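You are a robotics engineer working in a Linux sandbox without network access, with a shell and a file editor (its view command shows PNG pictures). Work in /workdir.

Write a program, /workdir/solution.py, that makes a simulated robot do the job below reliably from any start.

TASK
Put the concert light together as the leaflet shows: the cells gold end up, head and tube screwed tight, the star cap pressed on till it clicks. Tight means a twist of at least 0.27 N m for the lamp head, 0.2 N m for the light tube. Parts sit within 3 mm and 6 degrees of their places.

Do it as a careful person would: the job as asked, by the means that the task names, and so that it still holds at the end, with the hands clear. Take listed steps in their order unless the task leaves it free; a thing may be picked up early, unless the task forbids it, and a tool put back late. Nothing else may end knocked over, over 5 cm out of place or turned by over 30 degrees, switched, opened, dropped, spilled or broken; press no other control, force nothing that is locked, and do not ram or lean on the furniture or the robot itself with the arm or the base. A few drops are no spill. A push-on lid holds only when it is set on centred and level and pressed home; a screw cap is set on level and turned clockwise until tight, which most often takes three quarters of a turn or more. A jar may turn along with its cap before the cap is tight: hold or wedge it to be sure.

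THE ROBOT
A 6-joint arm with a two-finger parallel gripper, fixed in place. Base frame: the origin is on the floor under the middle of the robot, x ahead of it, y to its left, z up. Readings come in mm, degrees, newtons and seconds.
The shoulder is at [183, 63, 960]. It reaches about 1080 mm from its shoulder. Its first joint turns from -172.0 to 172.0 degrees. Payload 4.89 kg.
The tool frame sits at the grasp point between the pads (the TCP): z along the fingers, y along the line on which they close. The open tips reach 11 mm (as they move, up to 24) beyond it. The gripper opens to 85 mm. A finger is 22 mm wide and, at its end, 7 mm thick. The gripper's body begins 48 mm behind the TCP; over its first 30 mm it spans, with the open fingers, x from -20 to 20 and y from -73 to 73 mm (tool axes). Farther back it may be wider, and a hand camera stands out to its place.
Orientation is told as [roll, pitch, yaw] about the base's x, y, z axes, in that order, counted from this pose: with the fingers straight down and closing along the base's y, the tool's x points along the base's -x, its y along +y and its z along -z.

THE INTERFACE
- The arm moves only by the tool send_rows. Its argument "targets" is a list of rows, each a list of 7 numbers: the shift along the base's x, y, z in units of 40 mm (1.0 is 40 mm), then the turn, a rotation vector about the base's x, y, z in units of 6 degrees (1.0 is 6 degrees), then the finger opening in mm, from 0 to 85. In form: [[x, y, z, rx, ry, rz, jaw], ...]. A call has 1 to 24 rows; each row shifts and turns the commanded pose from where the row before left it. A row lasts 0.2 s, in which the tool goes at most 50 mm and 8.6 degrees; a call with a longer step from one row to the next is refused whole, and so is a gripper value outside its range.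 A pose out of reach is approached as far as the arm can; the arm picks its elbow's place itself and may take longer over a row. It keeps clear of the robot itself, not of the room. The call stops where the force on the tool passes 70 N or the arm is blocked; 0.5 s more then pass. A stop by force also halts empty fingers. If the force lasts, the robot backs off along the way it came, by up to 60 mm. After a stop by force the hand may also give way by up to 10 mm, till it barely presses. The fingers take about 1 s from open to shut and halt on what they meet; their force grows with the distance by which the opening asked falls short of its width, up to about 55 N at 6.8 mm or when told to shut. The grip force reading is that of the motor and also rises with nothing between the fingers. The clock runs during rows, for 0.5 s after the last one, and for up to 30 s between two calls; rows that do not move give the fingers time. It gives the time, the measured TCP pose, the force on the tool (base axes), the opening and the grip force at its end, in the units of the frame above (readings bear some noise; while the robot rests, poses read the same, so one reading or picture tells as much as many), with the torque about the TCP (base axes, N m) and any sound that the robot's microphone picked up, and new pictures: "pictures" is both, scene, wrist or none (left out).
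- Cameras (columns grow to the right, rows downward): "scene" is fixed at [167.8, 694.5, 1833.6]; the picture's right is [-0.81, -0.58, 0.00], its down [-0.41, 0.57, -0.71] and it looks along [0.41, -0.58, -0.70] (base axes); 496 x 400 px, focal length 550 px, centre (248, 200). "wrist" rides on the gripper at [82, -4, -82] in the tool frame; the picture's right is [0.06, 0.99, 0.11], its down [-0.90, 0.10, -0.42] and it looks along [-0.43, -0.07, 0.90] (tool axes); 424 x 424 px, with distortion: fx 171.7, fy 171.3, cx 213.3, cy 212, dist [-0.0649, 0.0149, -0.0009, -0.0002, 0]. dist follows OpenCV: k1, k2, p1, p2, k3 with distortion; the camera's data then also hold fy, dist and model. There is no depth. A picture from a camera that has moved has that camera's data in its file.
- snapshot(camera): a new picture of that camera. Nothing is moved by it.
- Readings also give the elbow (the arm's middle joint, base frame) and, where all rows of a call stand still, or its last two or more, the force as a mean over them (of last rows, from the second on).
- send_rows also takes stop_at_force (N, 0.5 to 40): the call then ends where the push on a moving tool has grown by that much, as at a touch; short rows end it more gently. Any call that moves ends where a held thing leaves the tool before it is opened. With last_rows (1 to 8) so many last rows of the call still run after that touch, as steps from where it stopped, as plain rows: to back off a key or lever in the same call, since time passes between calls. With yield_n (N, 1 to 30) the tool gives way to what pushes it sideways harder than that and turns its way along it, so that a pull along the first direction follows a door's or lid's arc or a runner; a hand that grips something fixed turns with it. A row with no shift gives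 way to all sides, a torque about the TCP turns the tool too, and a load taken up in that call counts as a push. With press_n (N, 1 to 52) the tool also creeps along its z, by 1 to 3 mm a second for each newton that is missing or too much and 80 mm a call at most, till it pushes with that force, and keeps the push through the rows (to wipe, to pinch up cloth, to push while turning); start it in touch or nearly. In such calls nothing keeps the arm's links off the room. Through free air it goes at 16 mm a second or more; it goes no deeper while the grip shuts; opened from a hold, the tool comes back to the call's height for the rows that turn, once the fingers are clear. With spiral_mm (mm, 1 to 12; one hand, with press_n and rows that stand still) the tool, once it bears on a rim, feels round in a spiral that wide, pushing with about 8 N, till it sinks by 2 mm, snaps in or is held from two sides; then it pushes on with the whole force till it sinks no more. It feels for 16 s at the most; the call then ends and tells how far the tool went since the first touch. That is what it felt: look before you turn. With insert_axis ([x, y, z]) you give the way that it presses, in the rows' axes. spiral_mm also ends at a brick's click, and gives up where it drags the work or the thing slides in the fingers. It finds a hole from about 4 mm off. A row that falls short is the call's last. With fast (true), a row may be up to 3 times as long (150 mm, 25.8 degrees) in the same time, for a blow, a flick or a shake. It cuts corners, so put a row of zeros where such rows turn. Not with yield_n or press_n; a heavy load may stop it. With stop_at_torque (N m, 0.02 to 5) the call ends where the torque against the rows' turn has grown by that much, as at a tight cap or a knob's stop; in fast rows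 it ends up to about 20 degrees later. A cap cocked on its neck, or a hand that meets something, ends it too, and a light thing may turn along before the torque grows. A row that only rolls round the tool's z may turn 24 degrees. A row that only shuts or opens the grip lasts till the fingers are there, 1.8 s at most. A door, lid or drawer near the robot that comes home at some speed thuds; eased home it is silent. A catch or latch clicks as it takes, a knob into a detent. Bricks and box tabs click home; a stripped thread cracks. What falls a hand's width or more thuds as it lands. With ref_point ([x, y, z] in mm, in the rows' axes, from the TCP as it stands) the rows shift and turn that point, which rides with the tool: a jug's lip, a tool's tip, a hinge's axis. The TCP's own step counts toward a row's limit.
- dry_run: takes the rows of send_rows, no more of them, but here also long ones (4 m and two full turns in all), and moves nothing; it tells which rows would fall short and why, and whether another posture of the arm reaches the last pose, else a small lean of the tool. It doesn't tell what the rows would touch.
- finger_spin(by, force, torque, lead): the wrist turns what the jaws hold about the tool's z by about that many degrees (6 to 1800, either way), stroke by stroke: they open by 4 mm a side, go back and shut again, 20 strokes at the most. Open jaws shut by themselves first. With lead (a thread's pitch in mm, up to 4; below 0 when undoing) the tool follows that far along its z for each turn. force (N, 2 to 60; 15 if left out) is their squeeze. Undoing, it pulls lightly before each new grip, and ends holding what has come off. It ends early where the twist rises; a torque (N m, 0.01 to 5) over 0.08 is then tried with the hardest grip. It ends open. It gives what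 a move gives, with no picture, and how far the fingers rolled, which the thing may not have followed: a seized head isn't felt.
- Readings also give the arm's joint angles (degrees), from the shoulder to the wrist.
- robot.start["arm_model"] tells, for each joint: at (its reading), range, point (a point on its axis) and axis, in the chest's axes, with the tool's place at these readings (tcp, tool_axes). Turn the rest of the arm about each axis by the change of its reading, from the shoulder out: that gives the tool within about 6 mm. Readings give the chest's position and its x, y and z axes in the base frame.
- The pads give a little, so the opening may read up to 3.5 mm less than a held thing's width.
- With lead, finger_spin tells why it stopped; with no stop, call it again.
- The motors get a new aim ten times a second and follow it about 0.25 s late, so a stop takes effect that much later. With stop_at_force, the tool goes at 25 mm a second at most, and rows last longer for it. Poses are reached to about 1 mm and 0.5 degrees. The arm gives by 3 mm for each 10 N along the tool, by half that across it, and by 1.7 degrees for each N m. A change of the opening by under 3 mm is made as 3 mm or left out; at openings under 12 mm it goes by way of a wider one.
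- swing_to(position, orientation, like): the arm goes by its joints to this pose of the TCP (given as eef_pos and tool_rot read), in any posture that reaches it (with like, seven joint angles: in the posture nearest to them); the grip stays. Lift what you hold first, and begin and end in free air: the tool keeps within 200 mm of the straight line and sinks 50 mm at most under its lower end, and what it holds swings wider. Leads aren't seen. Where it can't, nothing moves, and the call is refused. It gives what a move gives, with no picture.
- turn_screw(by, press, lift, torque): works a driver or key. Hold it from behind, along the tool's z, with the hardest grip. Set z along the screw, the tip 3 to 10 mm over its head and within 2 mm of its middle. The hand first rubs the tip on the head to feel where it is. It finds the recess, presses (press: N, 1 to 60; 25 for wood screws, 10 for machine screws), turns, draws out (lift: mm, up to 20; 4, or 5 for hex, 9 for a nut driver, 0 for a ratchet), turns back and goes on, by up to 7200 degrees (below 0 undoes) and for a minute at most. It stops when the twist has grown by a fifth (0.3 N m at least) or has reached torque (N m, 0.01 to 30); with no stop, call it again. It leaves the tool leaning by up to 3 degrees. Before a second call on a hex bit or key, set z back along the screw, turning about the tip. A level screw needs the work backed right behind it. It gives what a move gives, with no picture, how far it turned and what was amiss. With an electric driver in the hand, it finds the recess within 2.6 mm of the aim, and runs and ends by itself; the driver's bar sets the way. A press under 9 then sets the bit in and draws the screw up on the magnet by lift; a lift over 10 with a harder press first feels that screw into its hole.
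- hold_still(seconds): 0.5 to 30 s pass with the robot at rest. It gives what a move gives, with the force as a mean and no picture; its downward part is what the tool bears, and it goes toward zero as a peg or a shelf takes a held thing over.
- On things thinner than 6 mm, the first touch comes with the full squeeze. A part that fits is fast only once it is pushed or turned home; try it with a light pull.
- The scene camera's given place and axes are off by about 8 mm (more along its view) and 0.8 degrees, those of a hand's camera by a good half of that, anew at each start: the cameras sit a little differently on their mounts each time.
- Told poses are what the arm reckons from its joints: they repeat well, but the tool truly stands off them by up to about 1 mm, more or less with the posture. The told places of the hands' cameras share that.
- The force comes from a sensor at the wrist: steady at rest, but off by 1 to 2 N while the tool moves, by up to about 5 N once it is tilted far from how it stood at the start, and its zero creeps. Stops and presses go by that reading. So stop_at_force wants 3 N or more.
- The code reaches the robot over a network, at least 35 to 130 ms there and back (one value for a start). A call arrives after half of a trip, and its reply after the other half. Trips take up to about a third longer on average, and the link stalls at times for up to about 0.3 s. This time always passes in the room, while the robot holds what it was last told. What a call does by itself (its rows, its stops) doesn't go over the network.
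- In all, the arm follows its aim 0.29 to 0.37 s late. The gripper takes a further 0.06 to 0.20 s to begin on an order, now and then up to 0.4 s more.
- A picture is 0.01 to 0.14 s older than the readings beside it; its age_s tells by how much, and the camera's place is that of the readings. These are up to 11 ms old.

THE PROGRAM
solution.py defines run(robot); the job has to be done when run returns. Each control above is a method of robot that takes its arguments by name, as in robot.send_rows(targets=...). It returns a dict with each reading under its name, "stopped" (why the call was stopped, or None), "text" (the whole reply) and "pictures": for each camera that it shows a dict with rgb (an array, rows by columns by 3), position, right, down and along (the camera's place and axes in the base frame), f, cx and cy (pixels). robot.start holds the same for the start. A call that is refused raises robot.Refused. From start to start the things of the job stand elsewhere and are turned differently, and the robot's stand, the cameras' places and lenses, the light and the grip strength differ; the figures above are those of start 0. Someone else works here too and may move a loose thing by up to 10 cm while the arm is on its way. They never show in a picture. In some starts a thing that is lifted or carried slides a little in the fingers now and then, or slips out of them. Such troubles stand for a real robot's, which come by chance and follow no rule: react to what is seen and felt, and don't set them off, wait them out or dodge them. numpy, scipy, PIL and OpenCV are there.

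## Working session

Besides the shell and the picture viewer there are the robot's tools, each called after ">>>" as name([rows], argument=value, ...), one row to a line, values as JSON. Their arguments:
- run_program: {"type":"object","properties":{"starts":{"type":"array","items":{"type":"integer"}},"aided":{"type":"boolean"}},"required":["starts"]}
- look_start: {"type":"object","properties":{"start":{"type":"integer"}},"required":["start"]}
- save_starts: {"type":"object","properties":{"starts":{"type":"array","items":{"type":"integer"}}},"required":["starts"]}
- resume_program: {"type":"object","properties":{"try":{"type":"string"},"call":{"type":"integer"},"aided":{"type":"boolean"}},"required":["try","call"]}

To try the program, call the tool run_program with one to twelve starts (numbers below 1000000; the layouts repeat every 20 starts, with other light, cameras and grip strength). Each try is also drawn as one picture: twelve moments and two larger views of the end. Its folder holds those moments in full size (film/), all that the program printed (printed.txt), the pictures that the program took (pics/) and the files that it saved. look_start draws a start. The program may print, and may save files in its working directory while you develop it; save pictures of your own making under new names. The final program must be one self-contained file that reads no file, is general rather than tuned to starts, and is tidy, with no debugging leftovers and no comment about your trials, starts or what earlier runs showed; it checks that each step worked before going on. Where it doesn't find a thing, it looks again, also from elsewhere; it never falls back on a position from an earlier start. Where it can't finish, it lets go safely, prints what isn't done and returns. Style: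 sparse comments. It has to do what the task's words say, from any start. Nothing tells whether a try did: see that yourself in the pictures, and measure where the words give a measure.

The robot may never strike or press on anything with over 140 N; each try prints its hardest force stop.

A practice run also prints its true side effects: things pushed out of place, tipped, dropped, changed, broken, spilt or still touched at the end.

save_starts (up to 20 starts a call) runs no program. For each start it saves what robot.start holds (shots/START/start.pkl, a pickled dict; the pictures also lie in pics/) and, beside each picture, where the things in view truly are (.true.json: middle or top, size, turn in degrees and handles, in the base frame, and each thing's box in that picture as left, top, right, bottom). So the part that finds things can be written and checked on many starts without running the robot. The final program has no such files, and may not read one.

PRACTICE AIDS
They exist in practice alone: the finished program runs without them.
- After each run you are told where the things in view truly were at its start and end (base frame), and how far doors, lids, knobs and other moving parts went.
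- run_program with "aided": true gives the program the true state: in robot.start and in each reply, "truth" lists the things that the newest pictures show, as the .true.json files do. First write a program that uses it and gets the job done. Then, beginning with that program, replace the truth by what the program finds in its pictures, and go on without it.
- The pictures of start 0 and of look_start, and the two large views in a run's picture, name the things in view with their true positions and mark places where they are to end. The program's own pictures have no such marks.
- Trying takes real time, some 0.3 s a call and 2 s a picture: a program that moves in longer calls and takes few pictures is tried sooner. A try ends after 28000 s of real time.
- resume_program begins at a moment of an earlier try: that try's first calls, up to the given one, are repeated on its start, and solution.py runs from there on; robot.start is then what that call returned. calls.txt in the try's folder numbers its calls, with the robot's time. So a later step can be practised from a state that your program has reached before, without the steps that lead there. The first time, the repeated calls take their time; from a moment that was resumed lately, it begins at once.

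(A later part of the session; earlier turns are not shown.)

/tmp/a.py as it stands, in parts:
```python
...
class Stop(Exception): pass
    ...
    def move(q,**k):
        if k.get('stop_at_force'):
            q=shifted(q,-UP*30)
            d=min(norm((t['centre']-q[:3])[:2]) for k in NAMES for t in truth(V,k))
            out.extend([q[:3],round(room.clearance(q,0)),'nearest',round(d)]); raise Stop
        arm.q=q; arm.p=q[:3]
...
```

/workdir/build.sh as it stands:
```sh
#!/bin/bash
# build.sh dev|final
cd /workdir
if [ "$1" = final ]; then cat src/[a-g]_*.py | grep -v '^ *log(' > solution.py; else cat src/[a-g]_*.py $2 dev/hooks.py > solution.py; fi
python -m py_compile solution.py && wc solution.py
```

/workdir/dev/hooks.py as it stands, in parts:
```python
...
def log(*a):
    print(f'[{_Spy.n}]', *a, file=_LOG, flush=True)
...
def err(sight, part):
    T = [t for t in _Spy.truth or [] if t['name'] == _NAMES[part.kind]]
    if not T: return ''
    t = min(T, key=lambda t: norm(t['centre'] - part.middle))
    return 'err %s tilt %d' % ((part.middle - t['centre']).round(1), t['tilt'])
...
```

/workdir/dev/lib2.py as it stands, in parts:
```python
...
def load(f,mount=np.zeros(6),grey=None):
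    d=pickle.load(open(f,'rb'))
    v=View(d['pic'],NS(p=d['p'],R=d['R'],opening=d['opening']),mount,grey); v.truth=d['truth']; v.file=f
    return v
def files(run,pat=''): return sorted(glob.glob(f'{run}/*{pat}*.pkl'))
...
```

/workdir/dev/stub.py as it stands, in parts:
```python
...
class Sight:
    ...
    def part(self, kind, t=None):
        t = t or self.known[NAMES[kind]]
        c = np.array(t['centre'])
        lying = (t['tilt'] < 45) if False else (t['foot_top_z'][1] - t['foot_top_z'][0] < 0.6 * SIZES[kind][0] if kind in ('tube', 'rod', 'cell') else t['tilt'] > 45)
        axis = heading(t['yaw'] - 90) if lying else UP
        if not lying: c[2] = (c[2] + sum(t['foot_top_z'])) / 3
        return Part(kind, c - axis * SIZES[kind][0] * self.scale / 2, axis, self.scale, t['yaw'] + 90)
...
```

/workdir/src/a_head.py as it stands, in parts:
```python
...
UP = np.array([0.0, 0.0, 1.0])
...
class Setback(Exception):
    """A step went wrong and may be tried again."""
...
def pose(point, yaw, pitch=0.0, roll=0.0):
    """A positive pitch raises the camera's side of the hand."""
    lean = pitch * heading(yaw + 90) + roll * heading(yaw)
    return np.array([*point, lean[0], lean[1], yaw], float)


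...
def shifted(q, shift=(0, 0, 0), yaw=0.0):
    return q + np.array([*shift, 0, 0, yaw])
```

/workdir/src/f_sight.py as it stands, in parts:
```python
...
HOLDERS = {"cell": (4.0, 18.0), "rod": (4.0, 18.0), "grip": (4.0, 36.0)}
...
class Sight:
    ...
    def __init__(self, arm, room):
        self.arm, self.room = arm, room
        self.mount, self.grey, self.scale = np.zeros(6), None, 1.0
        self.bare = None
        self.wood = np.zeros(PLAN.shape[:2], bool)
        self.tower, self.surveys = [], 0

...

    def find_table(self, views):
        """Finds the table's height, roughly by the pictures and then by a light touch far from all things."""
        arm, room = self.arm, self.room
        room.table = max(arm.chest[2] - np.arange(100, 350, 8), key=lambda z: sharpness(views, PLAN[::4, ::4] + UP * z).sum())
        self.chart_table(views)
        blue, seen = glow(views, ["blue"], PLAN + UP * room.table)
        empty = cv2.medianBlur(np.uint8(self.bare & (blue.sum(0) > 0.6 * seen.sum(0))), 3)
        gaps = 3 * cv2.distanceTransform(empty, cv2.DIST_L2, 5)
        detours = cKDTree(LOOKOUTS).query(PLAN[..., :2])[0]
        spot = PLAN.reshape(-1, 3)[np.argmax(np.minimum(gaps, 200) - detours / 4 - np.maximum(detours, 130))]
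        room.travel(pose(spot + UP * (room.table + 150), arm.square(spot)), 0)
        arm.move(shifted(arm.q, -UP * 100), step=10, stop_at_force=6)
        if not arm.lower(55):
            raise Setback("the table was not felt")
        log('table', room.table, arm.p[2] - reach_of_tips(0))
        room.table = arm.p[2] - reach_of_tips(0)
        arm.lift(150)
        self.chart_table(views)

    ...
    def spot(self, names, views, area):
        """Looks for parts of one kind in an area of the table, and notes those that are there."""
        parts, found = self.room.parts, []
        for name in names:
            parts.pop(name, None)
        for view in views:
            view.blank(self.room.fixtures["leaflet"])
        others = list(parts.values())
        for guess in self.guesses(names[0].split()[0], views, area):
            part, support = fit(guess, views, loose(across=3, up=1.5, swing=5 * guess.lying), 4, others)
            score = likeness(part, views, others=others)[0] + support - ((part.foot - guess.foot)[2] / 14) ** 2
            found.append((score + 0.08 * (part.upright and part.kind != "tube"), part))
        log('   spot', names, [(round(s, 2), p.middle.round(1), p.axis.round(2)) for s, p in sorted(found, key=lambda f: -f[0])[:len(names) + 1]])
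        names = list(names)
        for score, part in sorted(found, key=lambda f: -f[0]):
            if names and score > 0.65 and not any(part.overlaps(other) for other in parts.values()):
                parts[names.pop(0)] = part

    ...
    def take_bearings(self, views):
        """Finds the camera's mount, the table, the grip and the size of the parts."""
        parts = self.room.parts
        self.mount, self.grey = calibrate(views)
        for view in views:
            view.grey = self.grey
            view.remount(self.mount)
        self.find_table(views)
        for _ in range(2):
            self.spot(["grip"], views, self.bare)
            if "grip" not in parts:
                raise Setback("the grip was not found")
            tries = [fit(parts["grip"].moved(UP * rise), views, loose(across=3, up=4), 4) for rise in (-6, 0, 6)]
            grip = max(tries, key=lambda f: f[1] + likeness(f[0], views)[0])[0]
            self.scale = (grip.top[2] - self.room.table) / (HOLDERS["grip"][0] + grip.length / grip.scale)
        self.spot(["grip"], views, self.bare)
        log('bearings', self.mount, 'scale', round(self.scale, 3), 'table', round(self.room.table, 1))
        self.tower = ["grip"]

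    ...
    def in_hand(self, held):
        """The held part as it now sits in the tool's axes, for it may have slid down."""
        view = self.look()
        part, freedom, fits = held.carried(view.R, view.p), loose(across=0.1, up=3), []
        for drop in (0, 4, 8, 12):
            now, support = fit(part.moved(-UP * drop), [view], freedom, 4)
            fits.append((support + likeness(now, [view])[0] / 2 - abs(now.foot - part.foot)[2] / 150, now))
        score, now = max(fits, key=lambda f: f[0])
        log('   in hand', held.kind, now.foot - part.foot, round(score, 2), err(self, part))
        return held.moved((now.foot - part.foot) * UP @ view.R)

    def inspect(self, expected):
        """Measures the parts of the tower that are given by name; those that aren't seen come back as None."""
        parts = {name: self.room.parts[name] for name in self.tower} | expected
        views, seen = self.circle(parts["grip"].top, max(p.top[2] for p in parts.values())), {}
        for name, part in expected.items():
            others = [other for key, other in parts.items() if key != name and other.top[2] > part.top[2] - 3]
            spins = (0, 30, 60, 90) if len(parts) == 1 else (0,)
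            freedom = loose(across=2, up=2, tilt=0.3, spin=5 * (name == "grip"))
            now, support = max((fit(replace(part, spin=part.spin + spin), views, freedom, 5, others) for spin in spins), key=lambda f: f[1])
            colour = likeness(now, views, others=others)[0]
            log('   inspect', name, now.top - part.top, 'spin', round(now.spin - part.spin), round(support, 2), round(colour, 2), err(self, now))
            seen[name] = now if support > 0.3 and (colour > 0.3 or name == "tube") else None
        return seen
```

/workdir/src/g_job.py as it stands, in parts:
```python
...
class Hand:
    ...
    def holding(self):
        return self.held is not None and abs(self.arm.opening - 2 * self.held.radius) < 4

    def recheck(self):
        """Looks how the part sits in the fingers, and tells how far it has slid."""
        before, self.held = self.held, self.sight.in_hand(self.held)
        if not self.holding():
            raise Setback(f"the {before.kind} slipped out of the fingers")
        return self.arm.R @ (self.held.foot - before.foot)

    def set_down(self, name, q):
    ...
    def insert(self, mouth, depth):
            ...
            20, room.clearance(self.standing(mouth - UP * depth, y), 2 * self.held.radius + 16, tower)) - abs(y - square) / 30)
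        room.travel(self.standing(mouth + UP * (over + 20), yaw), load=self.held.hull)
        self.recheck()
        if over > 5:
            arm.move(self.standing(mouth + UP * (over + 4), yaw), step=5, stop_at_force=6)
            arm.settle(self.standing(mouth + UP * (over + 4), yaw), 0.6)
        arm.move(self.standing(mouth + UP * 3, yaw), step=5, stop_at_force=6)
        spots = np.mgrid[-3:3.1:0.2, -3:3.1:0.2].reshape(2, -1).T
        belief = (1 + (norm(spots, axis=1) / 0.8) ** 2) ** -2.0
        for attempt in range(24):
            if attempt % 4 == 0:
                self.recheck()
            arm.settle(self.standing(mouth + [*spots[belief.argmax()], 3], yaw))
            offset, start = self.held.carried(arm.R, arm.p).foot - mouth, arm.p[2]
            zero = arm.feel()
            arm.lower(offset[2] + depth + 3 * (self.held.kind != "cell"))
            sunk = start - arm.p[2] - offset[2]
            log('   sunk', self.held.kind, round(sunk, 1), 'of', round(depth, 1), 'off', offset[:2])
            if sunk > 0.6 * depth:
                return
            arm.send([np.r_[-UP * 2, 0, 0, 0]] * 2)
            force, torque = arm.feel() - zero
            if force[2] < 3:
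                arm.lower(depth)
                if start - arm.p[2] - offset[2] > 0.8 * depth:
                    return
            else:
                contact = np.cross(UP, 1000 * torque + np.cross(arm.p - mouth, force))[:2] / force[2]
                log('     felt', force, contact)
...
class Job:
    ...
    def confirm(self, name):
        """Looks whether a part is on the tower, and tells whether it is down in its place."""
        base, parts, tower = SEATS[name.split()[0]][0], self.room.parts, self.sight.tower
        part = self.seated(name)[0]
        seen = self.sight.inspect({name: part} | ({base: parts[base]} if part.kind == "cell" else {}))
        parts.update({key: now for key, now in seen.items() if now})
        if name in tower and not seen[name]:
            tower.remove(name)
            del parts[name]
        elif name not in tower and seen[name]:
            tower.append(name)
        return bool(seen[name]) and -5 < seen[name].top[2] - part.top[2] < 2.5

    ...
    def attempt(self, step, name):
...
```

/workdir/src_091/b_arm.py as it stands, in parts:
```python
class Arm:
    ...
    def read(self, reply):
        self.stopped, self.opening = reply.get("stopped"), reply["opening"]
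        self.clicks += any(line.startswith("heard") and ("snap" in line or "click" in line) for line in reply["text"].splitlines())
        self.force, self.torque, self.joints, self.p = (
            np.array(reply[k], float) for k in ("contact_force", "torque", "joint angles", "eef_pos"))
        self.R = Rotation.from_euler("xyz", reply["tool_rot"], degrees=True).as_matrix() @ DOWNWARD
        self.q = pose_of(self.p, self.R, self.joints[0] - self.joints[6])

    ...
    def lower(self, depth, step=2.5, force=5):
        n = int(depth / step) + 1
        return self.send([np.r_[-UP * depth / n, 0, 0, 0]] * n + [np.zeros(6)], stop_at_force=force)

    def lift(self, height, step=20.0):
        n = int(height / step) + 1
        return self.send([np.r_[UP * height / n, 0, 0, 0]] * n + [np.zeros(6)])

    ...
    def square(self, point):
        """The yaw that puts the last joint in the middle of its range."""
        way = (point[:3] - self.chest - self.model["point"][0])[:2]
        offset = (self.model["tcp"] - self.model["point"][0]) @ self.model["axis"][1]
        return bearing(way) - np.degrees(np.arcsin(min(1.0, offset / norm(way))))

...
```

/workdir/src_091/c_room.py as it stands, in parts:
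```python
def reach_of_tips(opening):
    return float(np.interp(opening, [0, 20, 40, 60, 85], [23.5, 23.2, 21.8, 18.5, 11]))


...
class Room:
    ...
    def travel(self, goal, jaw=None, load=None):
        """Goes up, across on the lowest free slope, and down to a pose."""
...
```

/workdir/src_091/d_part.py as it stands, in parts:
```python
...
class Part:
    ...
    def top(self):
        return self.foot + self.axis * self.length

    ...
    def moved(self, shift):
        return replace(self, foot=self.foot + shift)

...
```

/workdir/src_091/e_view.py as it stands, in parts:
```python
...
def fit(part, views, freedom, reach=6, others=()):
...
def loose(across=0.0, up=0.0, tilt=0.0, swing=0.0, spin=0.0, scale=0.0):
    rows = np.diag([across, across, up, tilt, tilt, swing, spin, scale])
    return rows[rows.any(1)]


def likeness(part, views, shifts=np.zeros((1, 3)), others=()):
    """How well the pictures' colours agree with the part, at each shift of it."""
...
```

```bash
cd /workdir && cp -r src src_095 && python - <<'E'
import re
def sub(f,a,b):
    s=open(f).read(); assert s.count(a)==1,(f,a,s.count(a)); open(f,'w').write(s.replace(a,b))
f='src/f_sight.py'
sub(f,'''    def find_table(self, views):
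''','''    def touch(self, point, doubt):
        """The height of the surface near a point, by a light touch with the shut fingertips."""
        arm, q = self.arm, pose(point + UP * (reach_of_tips(0) + doubt), self.arm.square(point))
        self.room.travel(shifted(q, UP * 3.5 * doubt), 0)
        arm.move(q, step=10, stop_at_force=6)
        if not arm.lower(2 * doubt):
            raise Setback("nothing was felt where the pictures show a surface")
        height = arm.p[2] - reach_of_tips(0)
        log('touch', point, height)
        arm.lift(5 * doubt)
        return height

    def find_table(self, views):
''')
sub(f,'''        room.travel(pose(spot + UP * (room.table + 150), arm.square(spot)), 0)
        arm.move(shifted(arm.q, -UP * 100), step=10, stop_at_force=6)
        if not arm.lower(55):
            raise Setback("the table was not felt")
        log('table', room.table, arm.p[2] - reach_of_tips(0))
        room.table = arm.p[2] - reach_of_tips(0)
        arm.lift(150)
''','''        room.table = self.touch(spot + UP * room.table, 28)
''')
sub(f,'''        for _ in range(2):
            self.spot(["grip"], views, self.bare)
            if "grip" not in parts:
                raise Setback("the grip was not found")
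            tries = [fit(parts["grip"].moved(UP * rise), views, loose(across=3, up=4), 4) for rise in (-6, 0, 6)]
            grip = max(tries, key=lambda f: f[1] + likeness(f[0], views)[0])[0]
            self.scale = (grip.top[2] - self.room.table) / (HOLDERS["grip"][0] + grip.length / grip.scale)
        self.spot(["grip"], views, self.bare)
''','''        for measured in (False, True):
            self.spot(["grip"], views, self.bare)
            grip = self.room.parts.get("grip")
            if not grip:
                raise Setback("the grip was not found")
            if not measured:
                self.scale = (self.touch(grip.top, 16) - self.room.table) / (HOLDERS["grip"][0] + grip.length / grip.scale)
            log('grip', err(self, grip))
''')
sub(f,'''        parts = self.room.parts
        self.mount, self.grey''','''        self.mount, self.grey''')
sub(f,'''            score = likeness(part, views, others=others)[0] + support - ((part.foot - guess.foot)[2] / 14) ** 2
            found.append((score + 0.08 * (part.upright and part.kind != "tube"), part))
''','''            rise = (part.foot - guess.foot)[2]
            score = likeness(part, views, others=others)[0] + support - (rise / 14) ** 2
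            found.append((score + 0.08 * (part.upright and part.kind != "tube"), part.moved(-UP * rise * (abs(rise) < 4))))
''')
sub(f,'''        return held.moved((now.foot - part.foot) * UP @ view.R)
''','''        drop = (part.foot - now.foot)[2]
        return held.moved(-UP * drop @ view.R) if drop > 2 else held
''')
sub(f,'''            seen[name] = now if support > 0.3 and (colour > 0.3 or name == "tube") else None
''','''            rise = (now.top - part.top)[2]
            seen[name] = now.moved(-UP * rise * (abs(rise) < 6)) if support > 0.3 and (colour > 0.3 or name == "tube") else None
''')
sub(f,'''        """Measures the parts of the tower that are given by name; those that aren't seen come back as None."""
''','''        """Measures the parts of the tower that are given by name; those that aren't seen come back as None.

        Heights are known better by touch than by sight, so they are kept unless they are far off.
        """
''')
f='src/g_job.py'
sub(f,'''and -5 < seen[name].top[2] - part.top[2] < 2.5''','''and abs(seen[name].top[2] - part.top[2]) < 3''')
sub(f,'''        belief = (1 + (norm(spots, axis=1) / 0.8) ** 2) ** -2.0
''','''        belief, rim = (1 + (norm(spots, axis=1) / 0.8) ** 2) ** -2.0, 0.0
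''')
sub(f,'''            if sunk > 0.6 * depth:
                return
''','''            if sunk > rim + 0.6 * depth:
                return
            rim = np.clip(sunk, -2.5, rim)
''')
sub(f,'''        """Looks how the part sits in the fingers, and tells how far it has slid."""
        before, self.held = self.held, self.sight.in_hand(self.held)
        if not self.holding():
            raise Setback(f"the {before.kind} slipped out of the fingers")
        return self.arm.R @ (self.held.foot - before.foot)
''','''        self.held = self.sight.in_hand(self.held)
        if not self.holding():
            raise Setback(f"the {self.held.kind} slipped out of the fingers")
''')
E
cat mk.sh; cat > dev/x_prep.py <<'E'


def run(robot):
    job = Job(robot)
    job.attempt(job.prepare, "cell 1")
E
./build.sh dev dev/x_prep.py
```

```text
#!/bin/bash
cd /workdir; cat dev/x_lib.py - > dev/x.py; ./build.sh dev dev/x.py
 1258  7769 63352 solution.py
```

```bash
cd /workdir && tail -75 solution.py | head -12 && grep -n "def touch" -A12 solution.py && ls runs | tail -3
```

```text
                log('DONE', step.__name__, name)
                return True
            except (Setback, self.arm.robot.Refused) as trouble:
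                log('SETBACK', trouble)
                print(f"Setback: {trouble}.")
        return False


def run(robot):
    job = Job(robot)
    left = list(ORDER)
    if job.attempt(job.prepare, "tube"):
615:    def touch(self, point, doubt):
616-        """The height of the surface near a point, by a light touch with the shut fingertips."""
617-        arm, q = self.arm, pose(point + UP * (reach_of_tips(0) + doubt), self.arm.square(point))
618-        self.room.travel(shifted(q, UP * 3.5 * doubt), 0)
619-        arm.move(q, step=10, stop_at_force=6)
620-        if not arm.lower(2 * doubt):
621-            raise Setback("nothing was felt where the pictures show a surface")
622-        height = arm.p[2] - reach_of_tips(0)
623-        log('touch', point, height)
624-        arm.lift(5 * doubt)
625-        return height
626-
627-    def find_table(self, views):
095_start5
095_start6
095_start7
```

>>> run_program(starts=[1,2,3,5,7,13,14,15,17,18,6,10], aided=true)

```text
start 1: the program ran to its end; ended at 94 s after 53 calls; force stops 0; side effects: none; picture: runs/096_start1/film.png
truly, at the start (base frame, mm): slim cell middle [597.0, -21.0, 763.0], turned -106.0 degrees; slim cell middle [587.0, -59.0, 763.0], turned 20.0 degrees; slim cell middle [577.0, -98.0, 763.0], turned -147.0 degrees; glitter rod middle [566.0, -138.0, 788.0], turned 76.0 degrees; lamp head middle [624.0, -408.0, 759.0], turned 118.0 degrees; light tube middle [524.0, -487.0, 753.0], turned 123.0 degrees; star cap middle [397.0, -414.0, 746.0], turned -70.0 degrees; light grip middle [540.0, -240.0, 786.0], turned -99.0 degrees
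truly, at the end (base frame, mm): slim cell middle [597.0, -21.0, 763.0], turned -106.0 degrees; glitter rod middle [566.0, -138.0, 788.0], turned 76.0 degrees; lamp head middle [624.0, -408.0, 759.0], turned 118.0 degrees; light tube middle [524.0, -487.0, 753.0], turned 123.0 degrees; star cap middle [397.0, -414.0, 746.0], turned -70.0 degrees; light grip middle [540.0, -240.0, 786.0], turned -99.0 degrees; cell holder middle [582.0, -79.0, 748.0], turned -105.0 degrees; leaflet middle [819.0, -303.0, 861.0], turned -94.0 degrees

start 2: the program ran to its end; ended at 97 s after 54 calls; force stops 0; side effects: none; picture: runs/096_start2/film.png
truly, at the start (base frame, mm): slim cell middle [579.0, 42.0, 762.0], turned 1.0 degrees; slim cell middle [578.0, 4.0, 762.0], turned 156.0 degrees; slim cell middle [577.0, -35.0, 762.0], turned 39.0 degrees; glitter rod middle [577.0, -75.0, 786.0], turned -129.0 degrees; lamp head middle [649.0, -525.0, 758.0], turned -30.0 degrees; light tube middle [496.0, -355.0, 752.0], turned -91.0 degrees; star cap middle [350.0, -586.0, 745.0], turned 6.0 degrees; light grip middle [559.0, -268.0, 784.0], turned -96.0 degrees
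truly, at the end (base frame, mm): slim cell middle [579.0, 42.0, 762.0], turned 1.0 degrees; slim cell middle [578.0, 4.0, 762.0], turned 156.0 degrees; slim cell middle [577.0, -35.0, 762.0], turned 39.0 degrees; glitter rod middle [577.0, -75.0, 786.0], turned -129.0 degrees; light tube middle [496.0, -355.0, 752.0], turned -91.0 degrees; light grip middle [559.0, -268.0, 784.0], turned -96.0 degrees; leaflet middle [772.0, -204.0, 863.0], turned -97.0 degrees; cell holder middle [578.0, -15.0, 747.0], turned -91.0 degrees

start 3: the program ran to its end; ended at 97 s after 53 calls; force stops 0; side effects: none; picture: runs/096_start3/film.png
truly, at the start (base frame, mm): slim cell middle [753.0, -74.0, 759.0], turned -80.0 degrees; slim cell middle [733.0, -112.0, 759.0], turned -154.0 degrees; slim cell middle [713.0, -150.0, 759.0], turned -42.0 degrees; glitter rod middle [692.0, -190.0, 786.0], turned 101.0 degrees; lamp head middle [626.0, -430.0, 755.0], turned 163.0 degrees; light tube middle [781.0, -363.0, 749.0], turned 81.0 degrees; star cap middle [602.0, -538.0, 741.0], turned -85.0 degrees
truly, at the end (base frame, mm): slim cell middle [753.0, -74.0, 759.0], turned -80.0 degrees; slim cell middle [733.0, -112.0, 759.0], turned -154.0 degrees; slim cell middle [713.0, -150.0, 759.0], turned -42.0 degrees; glitter rod middle [692.0, -190.0, 786.0], turned 101.0 degrees; lamp head middle [626.0, -430.0, 755.0], turned 163.0 degrees; light tube middle [781.0, -363.0, 749.0], turned 81.0 degrees; star cap middle [602.0, -538.0, 741.0], turned -85.0 degrees; light grip middle [660.0, -290.0, 784.0], turned -111.0 degrees; cell holder middle [723.0, -131.0, 743.0], turned -118.0 degrees; leaflet middle [977.0, -380.0, 860.0], turned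 -95.0 degrees

start 5: the program ran to its end; ended at 99 s after 54 calls; force stops 0; side effects: none; picture: runs/096_start5/film.png
truly, at the start (base frame, mm): slim cell middle [592.0, 61.0, 761.0], turned 116.0 degrees; slim cell middle [611.0, 25.0, 761.0], turned -117.0 degrees; slim cell middle [630.0, -11.0, 761.0], turned -1.0 degrees; glitter rod middle [651.0, -49.0, 787.0], turned 10.0 degrees; lamp head middle [842.0, -44.0, 757.0], turned 9.0 degrees; light tube middle [695.0, -272.0, 751.0], turned 116.0 degrees; star cap middle [878.0, -305.0, 744.0], turned 40.0 degrees; cell holder middle [621.0, 7.0, 746.0], turned -62.0 degrees
truly, at the end (base frame, mm): slim cell middle [592.0, 61.0, 761.0], turned 116.0 degrees; slim cell middle [611.0, 25.0, 761.0], turned -117.0 degrees; slim cell middle [630.0, -11.0, 761.0], turned -1.0 degrees; glitter rod middle [651.0, -49.0, 787.0], turned 10.0 degrees; lamp head middle [842.0, -44.0, 757.0], turned 9.0 degrees; light tube middle [695.0, -272.0, 751.0], turned 116.0 degrees; star cap middle [878.0, -305.0, 744.0], turned 40.0 degrees; light grip middle [733.0, -138.0, 784.0], turned -85.0 degrees; cell holder middle [621.0, 7.0, 746.0], turned -62.0 degrees; leaflet middle [1054.0, -70.0, 857.0], turned -83.0 degrees

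start 7: the program ran to its end; ended at 93 s after 53 calls; force stops 0; side effects: none; picture: runs/096_start7/film.png
truly, at the start (base frame, mm): slim cell middle [384.0, -135.0, 772.0], turned -57.0 degrees; slim cell middle [386.0, -175.0, 772.0], turned -143.0 degrees; slim cell middle [388.0, -214.0, 772.0], turned -84.0 degrees; glitter rod middle [390.0, -256.0, 797.0], turned 81.0 degrees; lamp head middle [409.0, -594.0, 768.0], turned 16.0 degrees; light tube middle [539.0, -328.0, 763.0], turned 179.0 degrees; star cap middle [288.0, -584.0, 755.0], turned -83.0 degrees; light grip middle [450.0, -352.0, 795.0], turned -104.0 degrees; cell holder middle [387.0, -195.0, 757.0], turned -87.0 degrees
truly, at the end (base frame, mm): glitter rod middle [390.0, -256.0, 797.0], turned 81.0 degrees; lamp head middle [409.0, -594.0, 768.0], turned 16.0 degrees; light tube middle [539.0, -328.0, 763.0], turned 179.0 degrees; star cap middle [288.0, -584.0, 755.0], turned -83.0 degrees; light grip middle [450.0, -352.0, 795.0], turned -104.0 degrees; cell holder middle [387.0, -195.0, 757.0], turned -87.0 degrees; leaflet middle [670.0, -450.0, 888.0], turned -105.0 degrees

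start 13: the program ran to its end; ended at 97 s after 53 calls; force stops 0; side effects: none; picture: runs/096_start13/film.png
truly, at the start (base frame, mm): slim cell middle [511.0, 142.0, 774.0], turned 126.0 degrees; slim cell middle [519.0, 105.0, 774.0], turned 94.0 degrees; slim cell middle [528.0, 69.0, 774.0], turned 14.0 degrees; glitter rod middle [537.0, 31.0, 797.0], turned 8.0 degrees; lamp head middle [526.0, -163.0, 770.0], turned -89.0 degrees; light tube middle [608.0, -281.0, 764.0], turned -111.0 degrees; star cap middle [646.0, -410.0, 757.0], turned 145.0 degrees; light grip middle [603.0, -121.0, 795.0], turned -88.0 degrees
truly, at the end (base frame, mm): slim cell middle [511.0, 142.0, 774.0], turned 126.0 degrees; slim cell middle [519.0, 105.0, 774.0], turned 94.0 degrees; slim cell middle [528.0, 69.0, 774.0], turned 14.0 degrees; glitter rod middle [537.0, 31.0, 797.0], turned 8.0 degrees; lamp head middle [526.0, -163.0, 770.0], turned -89.0 degrees; light tube middle [608.0, -281.0, 764.0], turned -111.0 degrees; light grip middle [603.0, -121.0, 795.0], turned -88.0 degrees; leaflet middle [792.0, 48.0, 892.0], turned -87.0 degrees; cell holder middle [524.0, 87.0, 759.0], turned -77.0 degrees

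start 14: the program ran to its end; ended at 94 s after 53 calls; force stops 0; side effects: none; picture: runs/096_start14/film.png
truly, at the start (base frame, mm): slim cell middle [594.0, 123.0, 763.0], turned -158.0 degrees; slim cell middle [584.0, 84.0, 763.0], turned 25.0 degrees; slim cell middle [575.0, 44.0, 763.0], turned -166.0 degrees; glitter rod middle [565.0, 3.0, 789.0], turned -123.0 degrees; lamp head middle [634.0, -183.0, 759.0], turned -23.0 degrees; light tube middle [527.0, -177.0, 753.0], turned -66.0 degrees; star cap middle [674.0, -302.0, 746.0], turned -13.0 degrees; light grip middle [630.0, -48.0, 787.0], turned -87.0 degrees
truly, at the end (base frame, mm): slim cell middle [594.0, 123.0, 763.0], turned -158.0 degrees; slim cell middle [584.0, 84.0, 763.0], turned 25.0 degrees; slim cell middle [575.0, 44.0, 763.0], turned -166.0 degrees; glitter rod middle [565.0, 3.0, 789.0], turned -123.0 degrees; lamp head middle [634.0, -183.0, 759.0], turned -23.0 degrees; light tube middle [527.0, -177.0, 753.0], turned -66.0 degrees; star cap middle [674.0, -302.0, 746.0], turned -13.0 degrees; light grip middle [630.0, -48.0, 787.0], turned -87.0 degrees; cell holder middle [580.0, 64.0, 748.0], turned -103.0 degrees; leaflet middle [788.0, 77.0, 869.0], turned -84.0 degrees

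start 15: the program ran to its end; ended at 94 s after 53 calls; force stops 0; side effects: none; picture: runs/096_start15/film.png
truly, at the start (base frame, mm): slim cell middle [572.0, -1.0, 765.0], turned -176.0 degrees; slim cell middle [589.0, -36.0, 765.0], turned -24.0 degrees; slim cell middle [606.0, -70.0, 765.0], turned 67.0 degrees; glitter rod middle [624.0, -107.0, 789.0], turned 31.0 degrees; lamp head middle [359.0, -657.0, 761.0], turned -42.0 degrees; light tube middle [514.0, -447.0, 756.0], turned 1.0 degrees; star cap middle [410.0, -546.0, 748.0], turned 175.0 degrees; light grip middle [517.0, -309.0, 787.0], turned -99.0 degrees; leaflet middle [815.0, -315.0, 883.0], turned -112.0 degrees
truly, at the end (base frame, mm): slim cell middle [606.0, -70.0, 765.0], turned 67.0 degrees; glitter rod middle [624.0, -107.0, 789.0], turned 31.0 degrees; lamp head middle [359.0, -657.0, 761.0], turned -42.0 degrees; light tube middle [514.0, -447.0, 756.0], turned 1.0 degrees; star cap middle [410.0, -546.0, 748.0], turned 175.0 degrees; light grip middle [517.0, -309.0, 787.0], turned -99.0 degrees; leaflet middle [815.0, -315.0, 883.0], turned -112.0 degrees; cell holder middle [598.0, -53.0, 750.0], turned -64.0 degrees

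start 17: the program ran to its end; ended at 90 s after 53 calls; force stops 0; side effects: none; picture: runs/096_start17/film.png
truly, at the start (base frame, mm): slim cell middle [533.0, 240.0, 774.0], turned -49.0 degrees; slim cell middle [529.0, 199.0, 774.0], turned -3.0 degrees; slim cell middle [524.0, 158.0, 774.0], turned -45.0 degrees; glitter rod middle [519.0, 115.0, 800.0], turned 95.0 degrees; lamp head middle [766.0, 42.0, 770.0], turned 162.0 degrees; light tube middle [587.0, -165.0, 764.0], turned 63.0 degrees; star cap middle [809.0, -178.0, 756.0], turned 78.0 degrees; light grip middle [664.0, 11.0, 797.0], turned -80.0 degrees
truly, at the end (base frame, mm): slim cell middle [533.0, 240.0, 774.0], turned -49.0 degrees; slim cell middle [529.0, 199.0, 774.0], turned -3.0 degrees; slim cell middle [524.0, 158.0, 774.0], turned -45.0 degrees; glitter rod middle [519.0, 115.0, 800.0], turned 95.0 degrees; lamp head middle [766.0, 42.0, 770.0], turned 162.0 degrees; light tube middle [587.0, -165.0, 764.0], turned 63.0 degrees; star cap middle [809.0, -178.0, 756.0], turned 78.0 degrees; light grip middle [664.0, 11.0, 797.0], turned -81.0 degrees; cell holder middle [526.0, 179.0, 758.0], turned -96.0 degrees; leaflet middle [924.0, 81.0, 879.0], turned -88.0 degrees

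start 18: the program ran to its end; ended at 96 s after 53 calls; force stops 0; side effects: none; picture: runs/096_start18/film.png
truly, at the start (base frame, mm): slim cell middle [534.0, 70.0, 759.0], turned -125.0 degrees; slim cell middle [551.0, 32.0, 759.0], turned -21.0 degrees; slim cell middle [568.0, -5.0, 759.0], turned -24.0 degrees; glitter rod middle [586.0, -45.0, 785.0], turned -175.0 degrees; lamp head middle [713.0, -74.0, 754.0], turned 75.0 degrees; light tube middle [526.0, -266.0, 749.0], turned 5.0 degrees; star cap middle [721.0, -298.0, 741.0], turned 96.0 degrees; cell holder middle [560.0, 14.0, 743.0], turned -65.0 degrees
truly, at the end (base frame, mm): slim cell middle [534.0, 70.0, 759.0], turned -125.0 degrees; slim cell middle [551.0, 32.0, 759.0], turned -21.0 degrees; slim cell middle [568.0, -5.0, 759.0], turned -24.0 degrees; glitter rod middle [586.0, -45.0, 785.0], turned -175.0 degrees; lamp head middle [713.0, -74.0, 754.0], turned 75.0 degrees; light tube middle [526.0, -266.0, 749.0], turned 5.0 degrees; star cap middle [721.0, -298.0, 741.0], turned 96.0 degrees; light grip middle [655.0, -194.0, 782.0], turned -86.0 degrees; cell holder middle [560.0, 14.0, 743.0], turned -65.0 degrees; leaflet middle [962.0, -152.0, 873.0], turned -90.0 degrees

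start 6: the program ran to its end; ended at 97 s after 53 calls; force stops 0; side effects: none; picture: runs/096_start6/film.png
truly, at the start (base frame, mm): slim cell middle [566.0, -13.0, 761.0], turned -122.0 degrees; slim cell middle [544.0, -45.0, 761.0], turned 80.0 degrees; slim cell middle [523.0, -78.0, 761.0], turned 67.0 degrees; glitter rod middle [500.0, -113.0, 786.0], turned 98.0 degrees; lamp head middle [820.0, -413.0, 757.0], turned 82.0 degrees; light tube middle [583.0, -546.0, 752.0], turned -43.0 degrees; star cap middle [526.0, -254.0, 744.0], turned -48.0 degrees
truly, at the end (base frame, mm): slim cell middle [566.0, -13.0, 761.0], turned -122.0 degrees; slim cell middle [544.0, -45.0, 761.0], turned 80.0 degrees; slim cell middle [523.0, -78.0, 761.0], turned 67.0 degrees; glitter rod middle [500.0, -113.0, 786.0], turned 98.0 degrees; lamp head middle [820.0, -413.0, 757.0], turned 82.0 degrees; light tube middle [583.0, -546.0, 752.0], turned -43.0 degrees; star cap middle [526.0, -254.0, 744.0], turned -48.0 degrees; light grip middle [632.0, -193.0, 784.0], turned -93.0 degrees; cell holder middle [533.0, -62.0, 746.0], turned -124.0 degrees; leaflet middle [937.0, -129.0, 858.0], turned -107.0 degrees

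start 10: the program ran to its end; ended at 100 s after 53 calls; force stops 0; side effects: none; picture: runs/096_start10/film.png
truly, at the start (base frame, mm): slim cell middle [431.0, 162.0, 763.0], turned -169.0 degrees; slim cell middle [421.0, 125.0, 763.0], turned 164.0 degrees; slim cell middle [411.0, 89.0, 763.0], turned 150.0 degrees; glitter rod middle [401.0, 51.0, 787.0], turned 142.0 degrees; lamp head middle [532.0, 46.0, 759.0], turned -101.0 degrees; light tube middle [523.0, -292.0, 753.0], turned -180.0 degrees; star cap middle [443.0, -101.0, 746.0], turned 43.0 degrees; cell holder middle [416.0, 107.0, 748.0], turned -105.0 degrees
truly, at the end (base frame, mm): slim cell middle [431.0, 162.0, 763.0], turned -169.0 degrees; slim cell middle [421.0, 125.0, 763.0], turned 164.0 degrees; slim cell middle [411.0, 89.0, 763.0], turned 150.0 degrees; glitter rod middle [401.0, 51.0, 787.0], turned 142.0 degrees; lamp head middle [532.0, 46.0, 759.0], turned -101.0 degrees; light tube middle [523.0, -292.0, 753.0], turned -180.0 degrees; star cap middle [443.0, -101.0, 746.0], turned 43.0 degrees; light grip middle [549.0, -57.0, 784.0], turned -86.0 degrees; leaflet middle [725.0, 3.0, 879.0], turned -93.0 degrees; cell holder middle [416.0, 107.0, 748.0], turned -105.0 degrees
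```

```bash
cd /workdir && cat > dev/sc.py <<'E'
exec(open('dev/lib2.py').read())
import re
for run in sorted(glob.glob('runs/'+sys.argv[1]+'_start*')):
    F=files(run)
    T={}
    for f in F[:9]:
        for t in pickle.load(open(f,'rb'))['truth'] or []: T[t['name']]=t
    L=open(run+'/log.txt').read()
    s=re.findall(r'scale ([0-9.]+) table ([0-9.]+)',L)[-1]
    G=T['light grip']
    st=(G['size'][2]+T['glitter rod']['size'][2]+T['light tube']['size'][2]+T['lamp head']['size'][2])/(90+95+108+44)
    print(run[-8:],'est',s,'true %.3f'%st,'table %.1f'%(G['centre'][2]-49*st), re.findall(r'\] grip err (\[.*?\])',L), re.findall(r'found cell 1 err (\[.*?\])',L), re.findall(r'inspect grip (.*)',L))
E
python dev/sc.py 096
```

```text
6_start1 est ('0.991', '737.4') true 0.991 table 737.4 ['[ 0.1 -0.3  0.4]', '[ 0.1 -0.3 -0. ]'] ['[ 0.3 -0.2 -0.3]'] ['[-0.15  0.58 -0.93] spin 111 0.61 0.84 err [ 0.1  0.3 -0.9] tilt 0']
_start10 est ('0.946', '738.2') true 0.947 table 737.6 [] ['[ 0.2 -0.5 -0.7]'] ['[-0.51  0.22 -1.29] spin 124 0.57 0.8 err [ 0.   0.5 -0.7] tilt 0']
_start13 est ('0.929', '749.8') true 0.935 table 749.2 [] ['[-0.2 -0.4 -0.5]'] ['[-0.24 -0.5  -0.36] spin 2 0.61 0.83 err [ 0.1 -0.2 -0. ] tilt 0']
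_start14 est ('1.013', '737.3') true 1.015 table 737.3 [] ['[-0.5 -0.   0.1]'] ['[ 0.07  0.2  -0.24] spin 3 0.58 0.81 err [ 0.1  0.2 -0.3] tilt 0']
_start15 est ('0.959', '741.4') true 0.964 table 739.7 ['[ 1.8  0.3 -1. ]', '[2.1 0.4 1.4]'] ['[ 1.2 -0.6  0.8]'] ['[-1.2  -0.81 -0.31] spin -9 0.6 0.73 err [ 0.9 -0.5  1.1] tilt 0']
_start17 est ('1.028', '747.6') true 1.030 table 746.5 [] ['[ 0.1  0.8 -0.2]'] ['[-0.35 -0.47  0.05] spin 10 0.64 0.81 err [0.1 0.6 1. ] tilt 0']
_start18 est ('1.028', '731.6') true 1.030 table 731.5 ['[-0.2  0.1 -1.4]', '[-0.2  0.2 -0. ]'] ['[-0.2  0.2 -1.2]'] ['[-0.36  0.02  0.36] spin 4 0.51 0.86 err [-0.7  0.2  0.3] tilt 0']
6_start2 est ('0.959', '736.5') true 0.955 table 737.2 ['[0.3 0.7 1.5]', '[ 0.6  0.4 -0.5]'] ['[-0.6 -0.6 -1.1]'] ['[-1.01 -0.75 -0.86] spin 114 0.51 0.82 err [-0.4 -0.2 -1.4] tilt 0']
6_start3 est ('1.079', '731.0') true 1.074 table 731.4 ['[ 0.9 -0.6  1.9]', '[ 0.3 -0.2 -0.1]'] ['[ 0.5  0.9 -0.5]'] ['[-0.18  0.71 -0.76] spin 99 0.51 0.84 err [ 0.2  0.3 -0.9] tilt 0']
6_start5 est ('1.012', '735.1') true 1.015 table 734.3 [] ['[ 0.1 -0.3 -0.1]'] ['[ 0.54  0.05 -1.69] spin 125 0.53 0.86 err [ 0.3  0.4 -1. ] tilt 0']
6_start6 est ('0.984', '734.9') true 0.985 table 735.7 ['[-0.1 -1.3 -0.1]', '[-0.1 -1.3 -0.9]'] ['[-0.6  0.4 -1. ]'] ['[-0.58  0.65 -0.31] spin -2 0.57 0.83 err [-0.7  0.3 -1.2] tilt 0']
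6_start7 est ('0.986', '747.1') true 0.988 table 746.6 ['[1.1 0.  1.1]', '[ 1.1 -0.   0.4]'] ['[ 0.4 -0.4  0.2]'] ['[-0.66  0.61 -0.33] spin -14 0.63 0.76 err [0.7 0.5 0.1] tilt 0']
```

```bash
cd /workdir && grep -h "SETBACK" runs/095_start*/log.txt | sort | cut -c1-140; ./build.sh dev
```

```text
[55] SETBACK the arm was stopped on its way (stopped in row 3: the held thing left the tool; the commanded pose is now the measured one)
[562] SETBACK the tube does not sit in its place
[58] SETBACK the arm was stopped on its way (stopped in row 16: the held thing left the tool; the commanded pose is now the measured one)
[58] SETBACK the arm was stopped on its way (stopped in row 18: the held thing left the tool; the commanded pose is now the measured one)
[60] SETBACK the tube could not be lifted (stopped in row 5: the held thing left the tool; the commanded pose is now the measured one)
[645] SETBACK the tube does not sit in its place
[734] SETBACK the tube does not sit in its place
[772] SETBACK the tube did not go into its seat
[823] SETBACK the tube does not sit in its place
[907] SETBACK the tube does not sit in its place
 1253  7761 63274 solution.py
```

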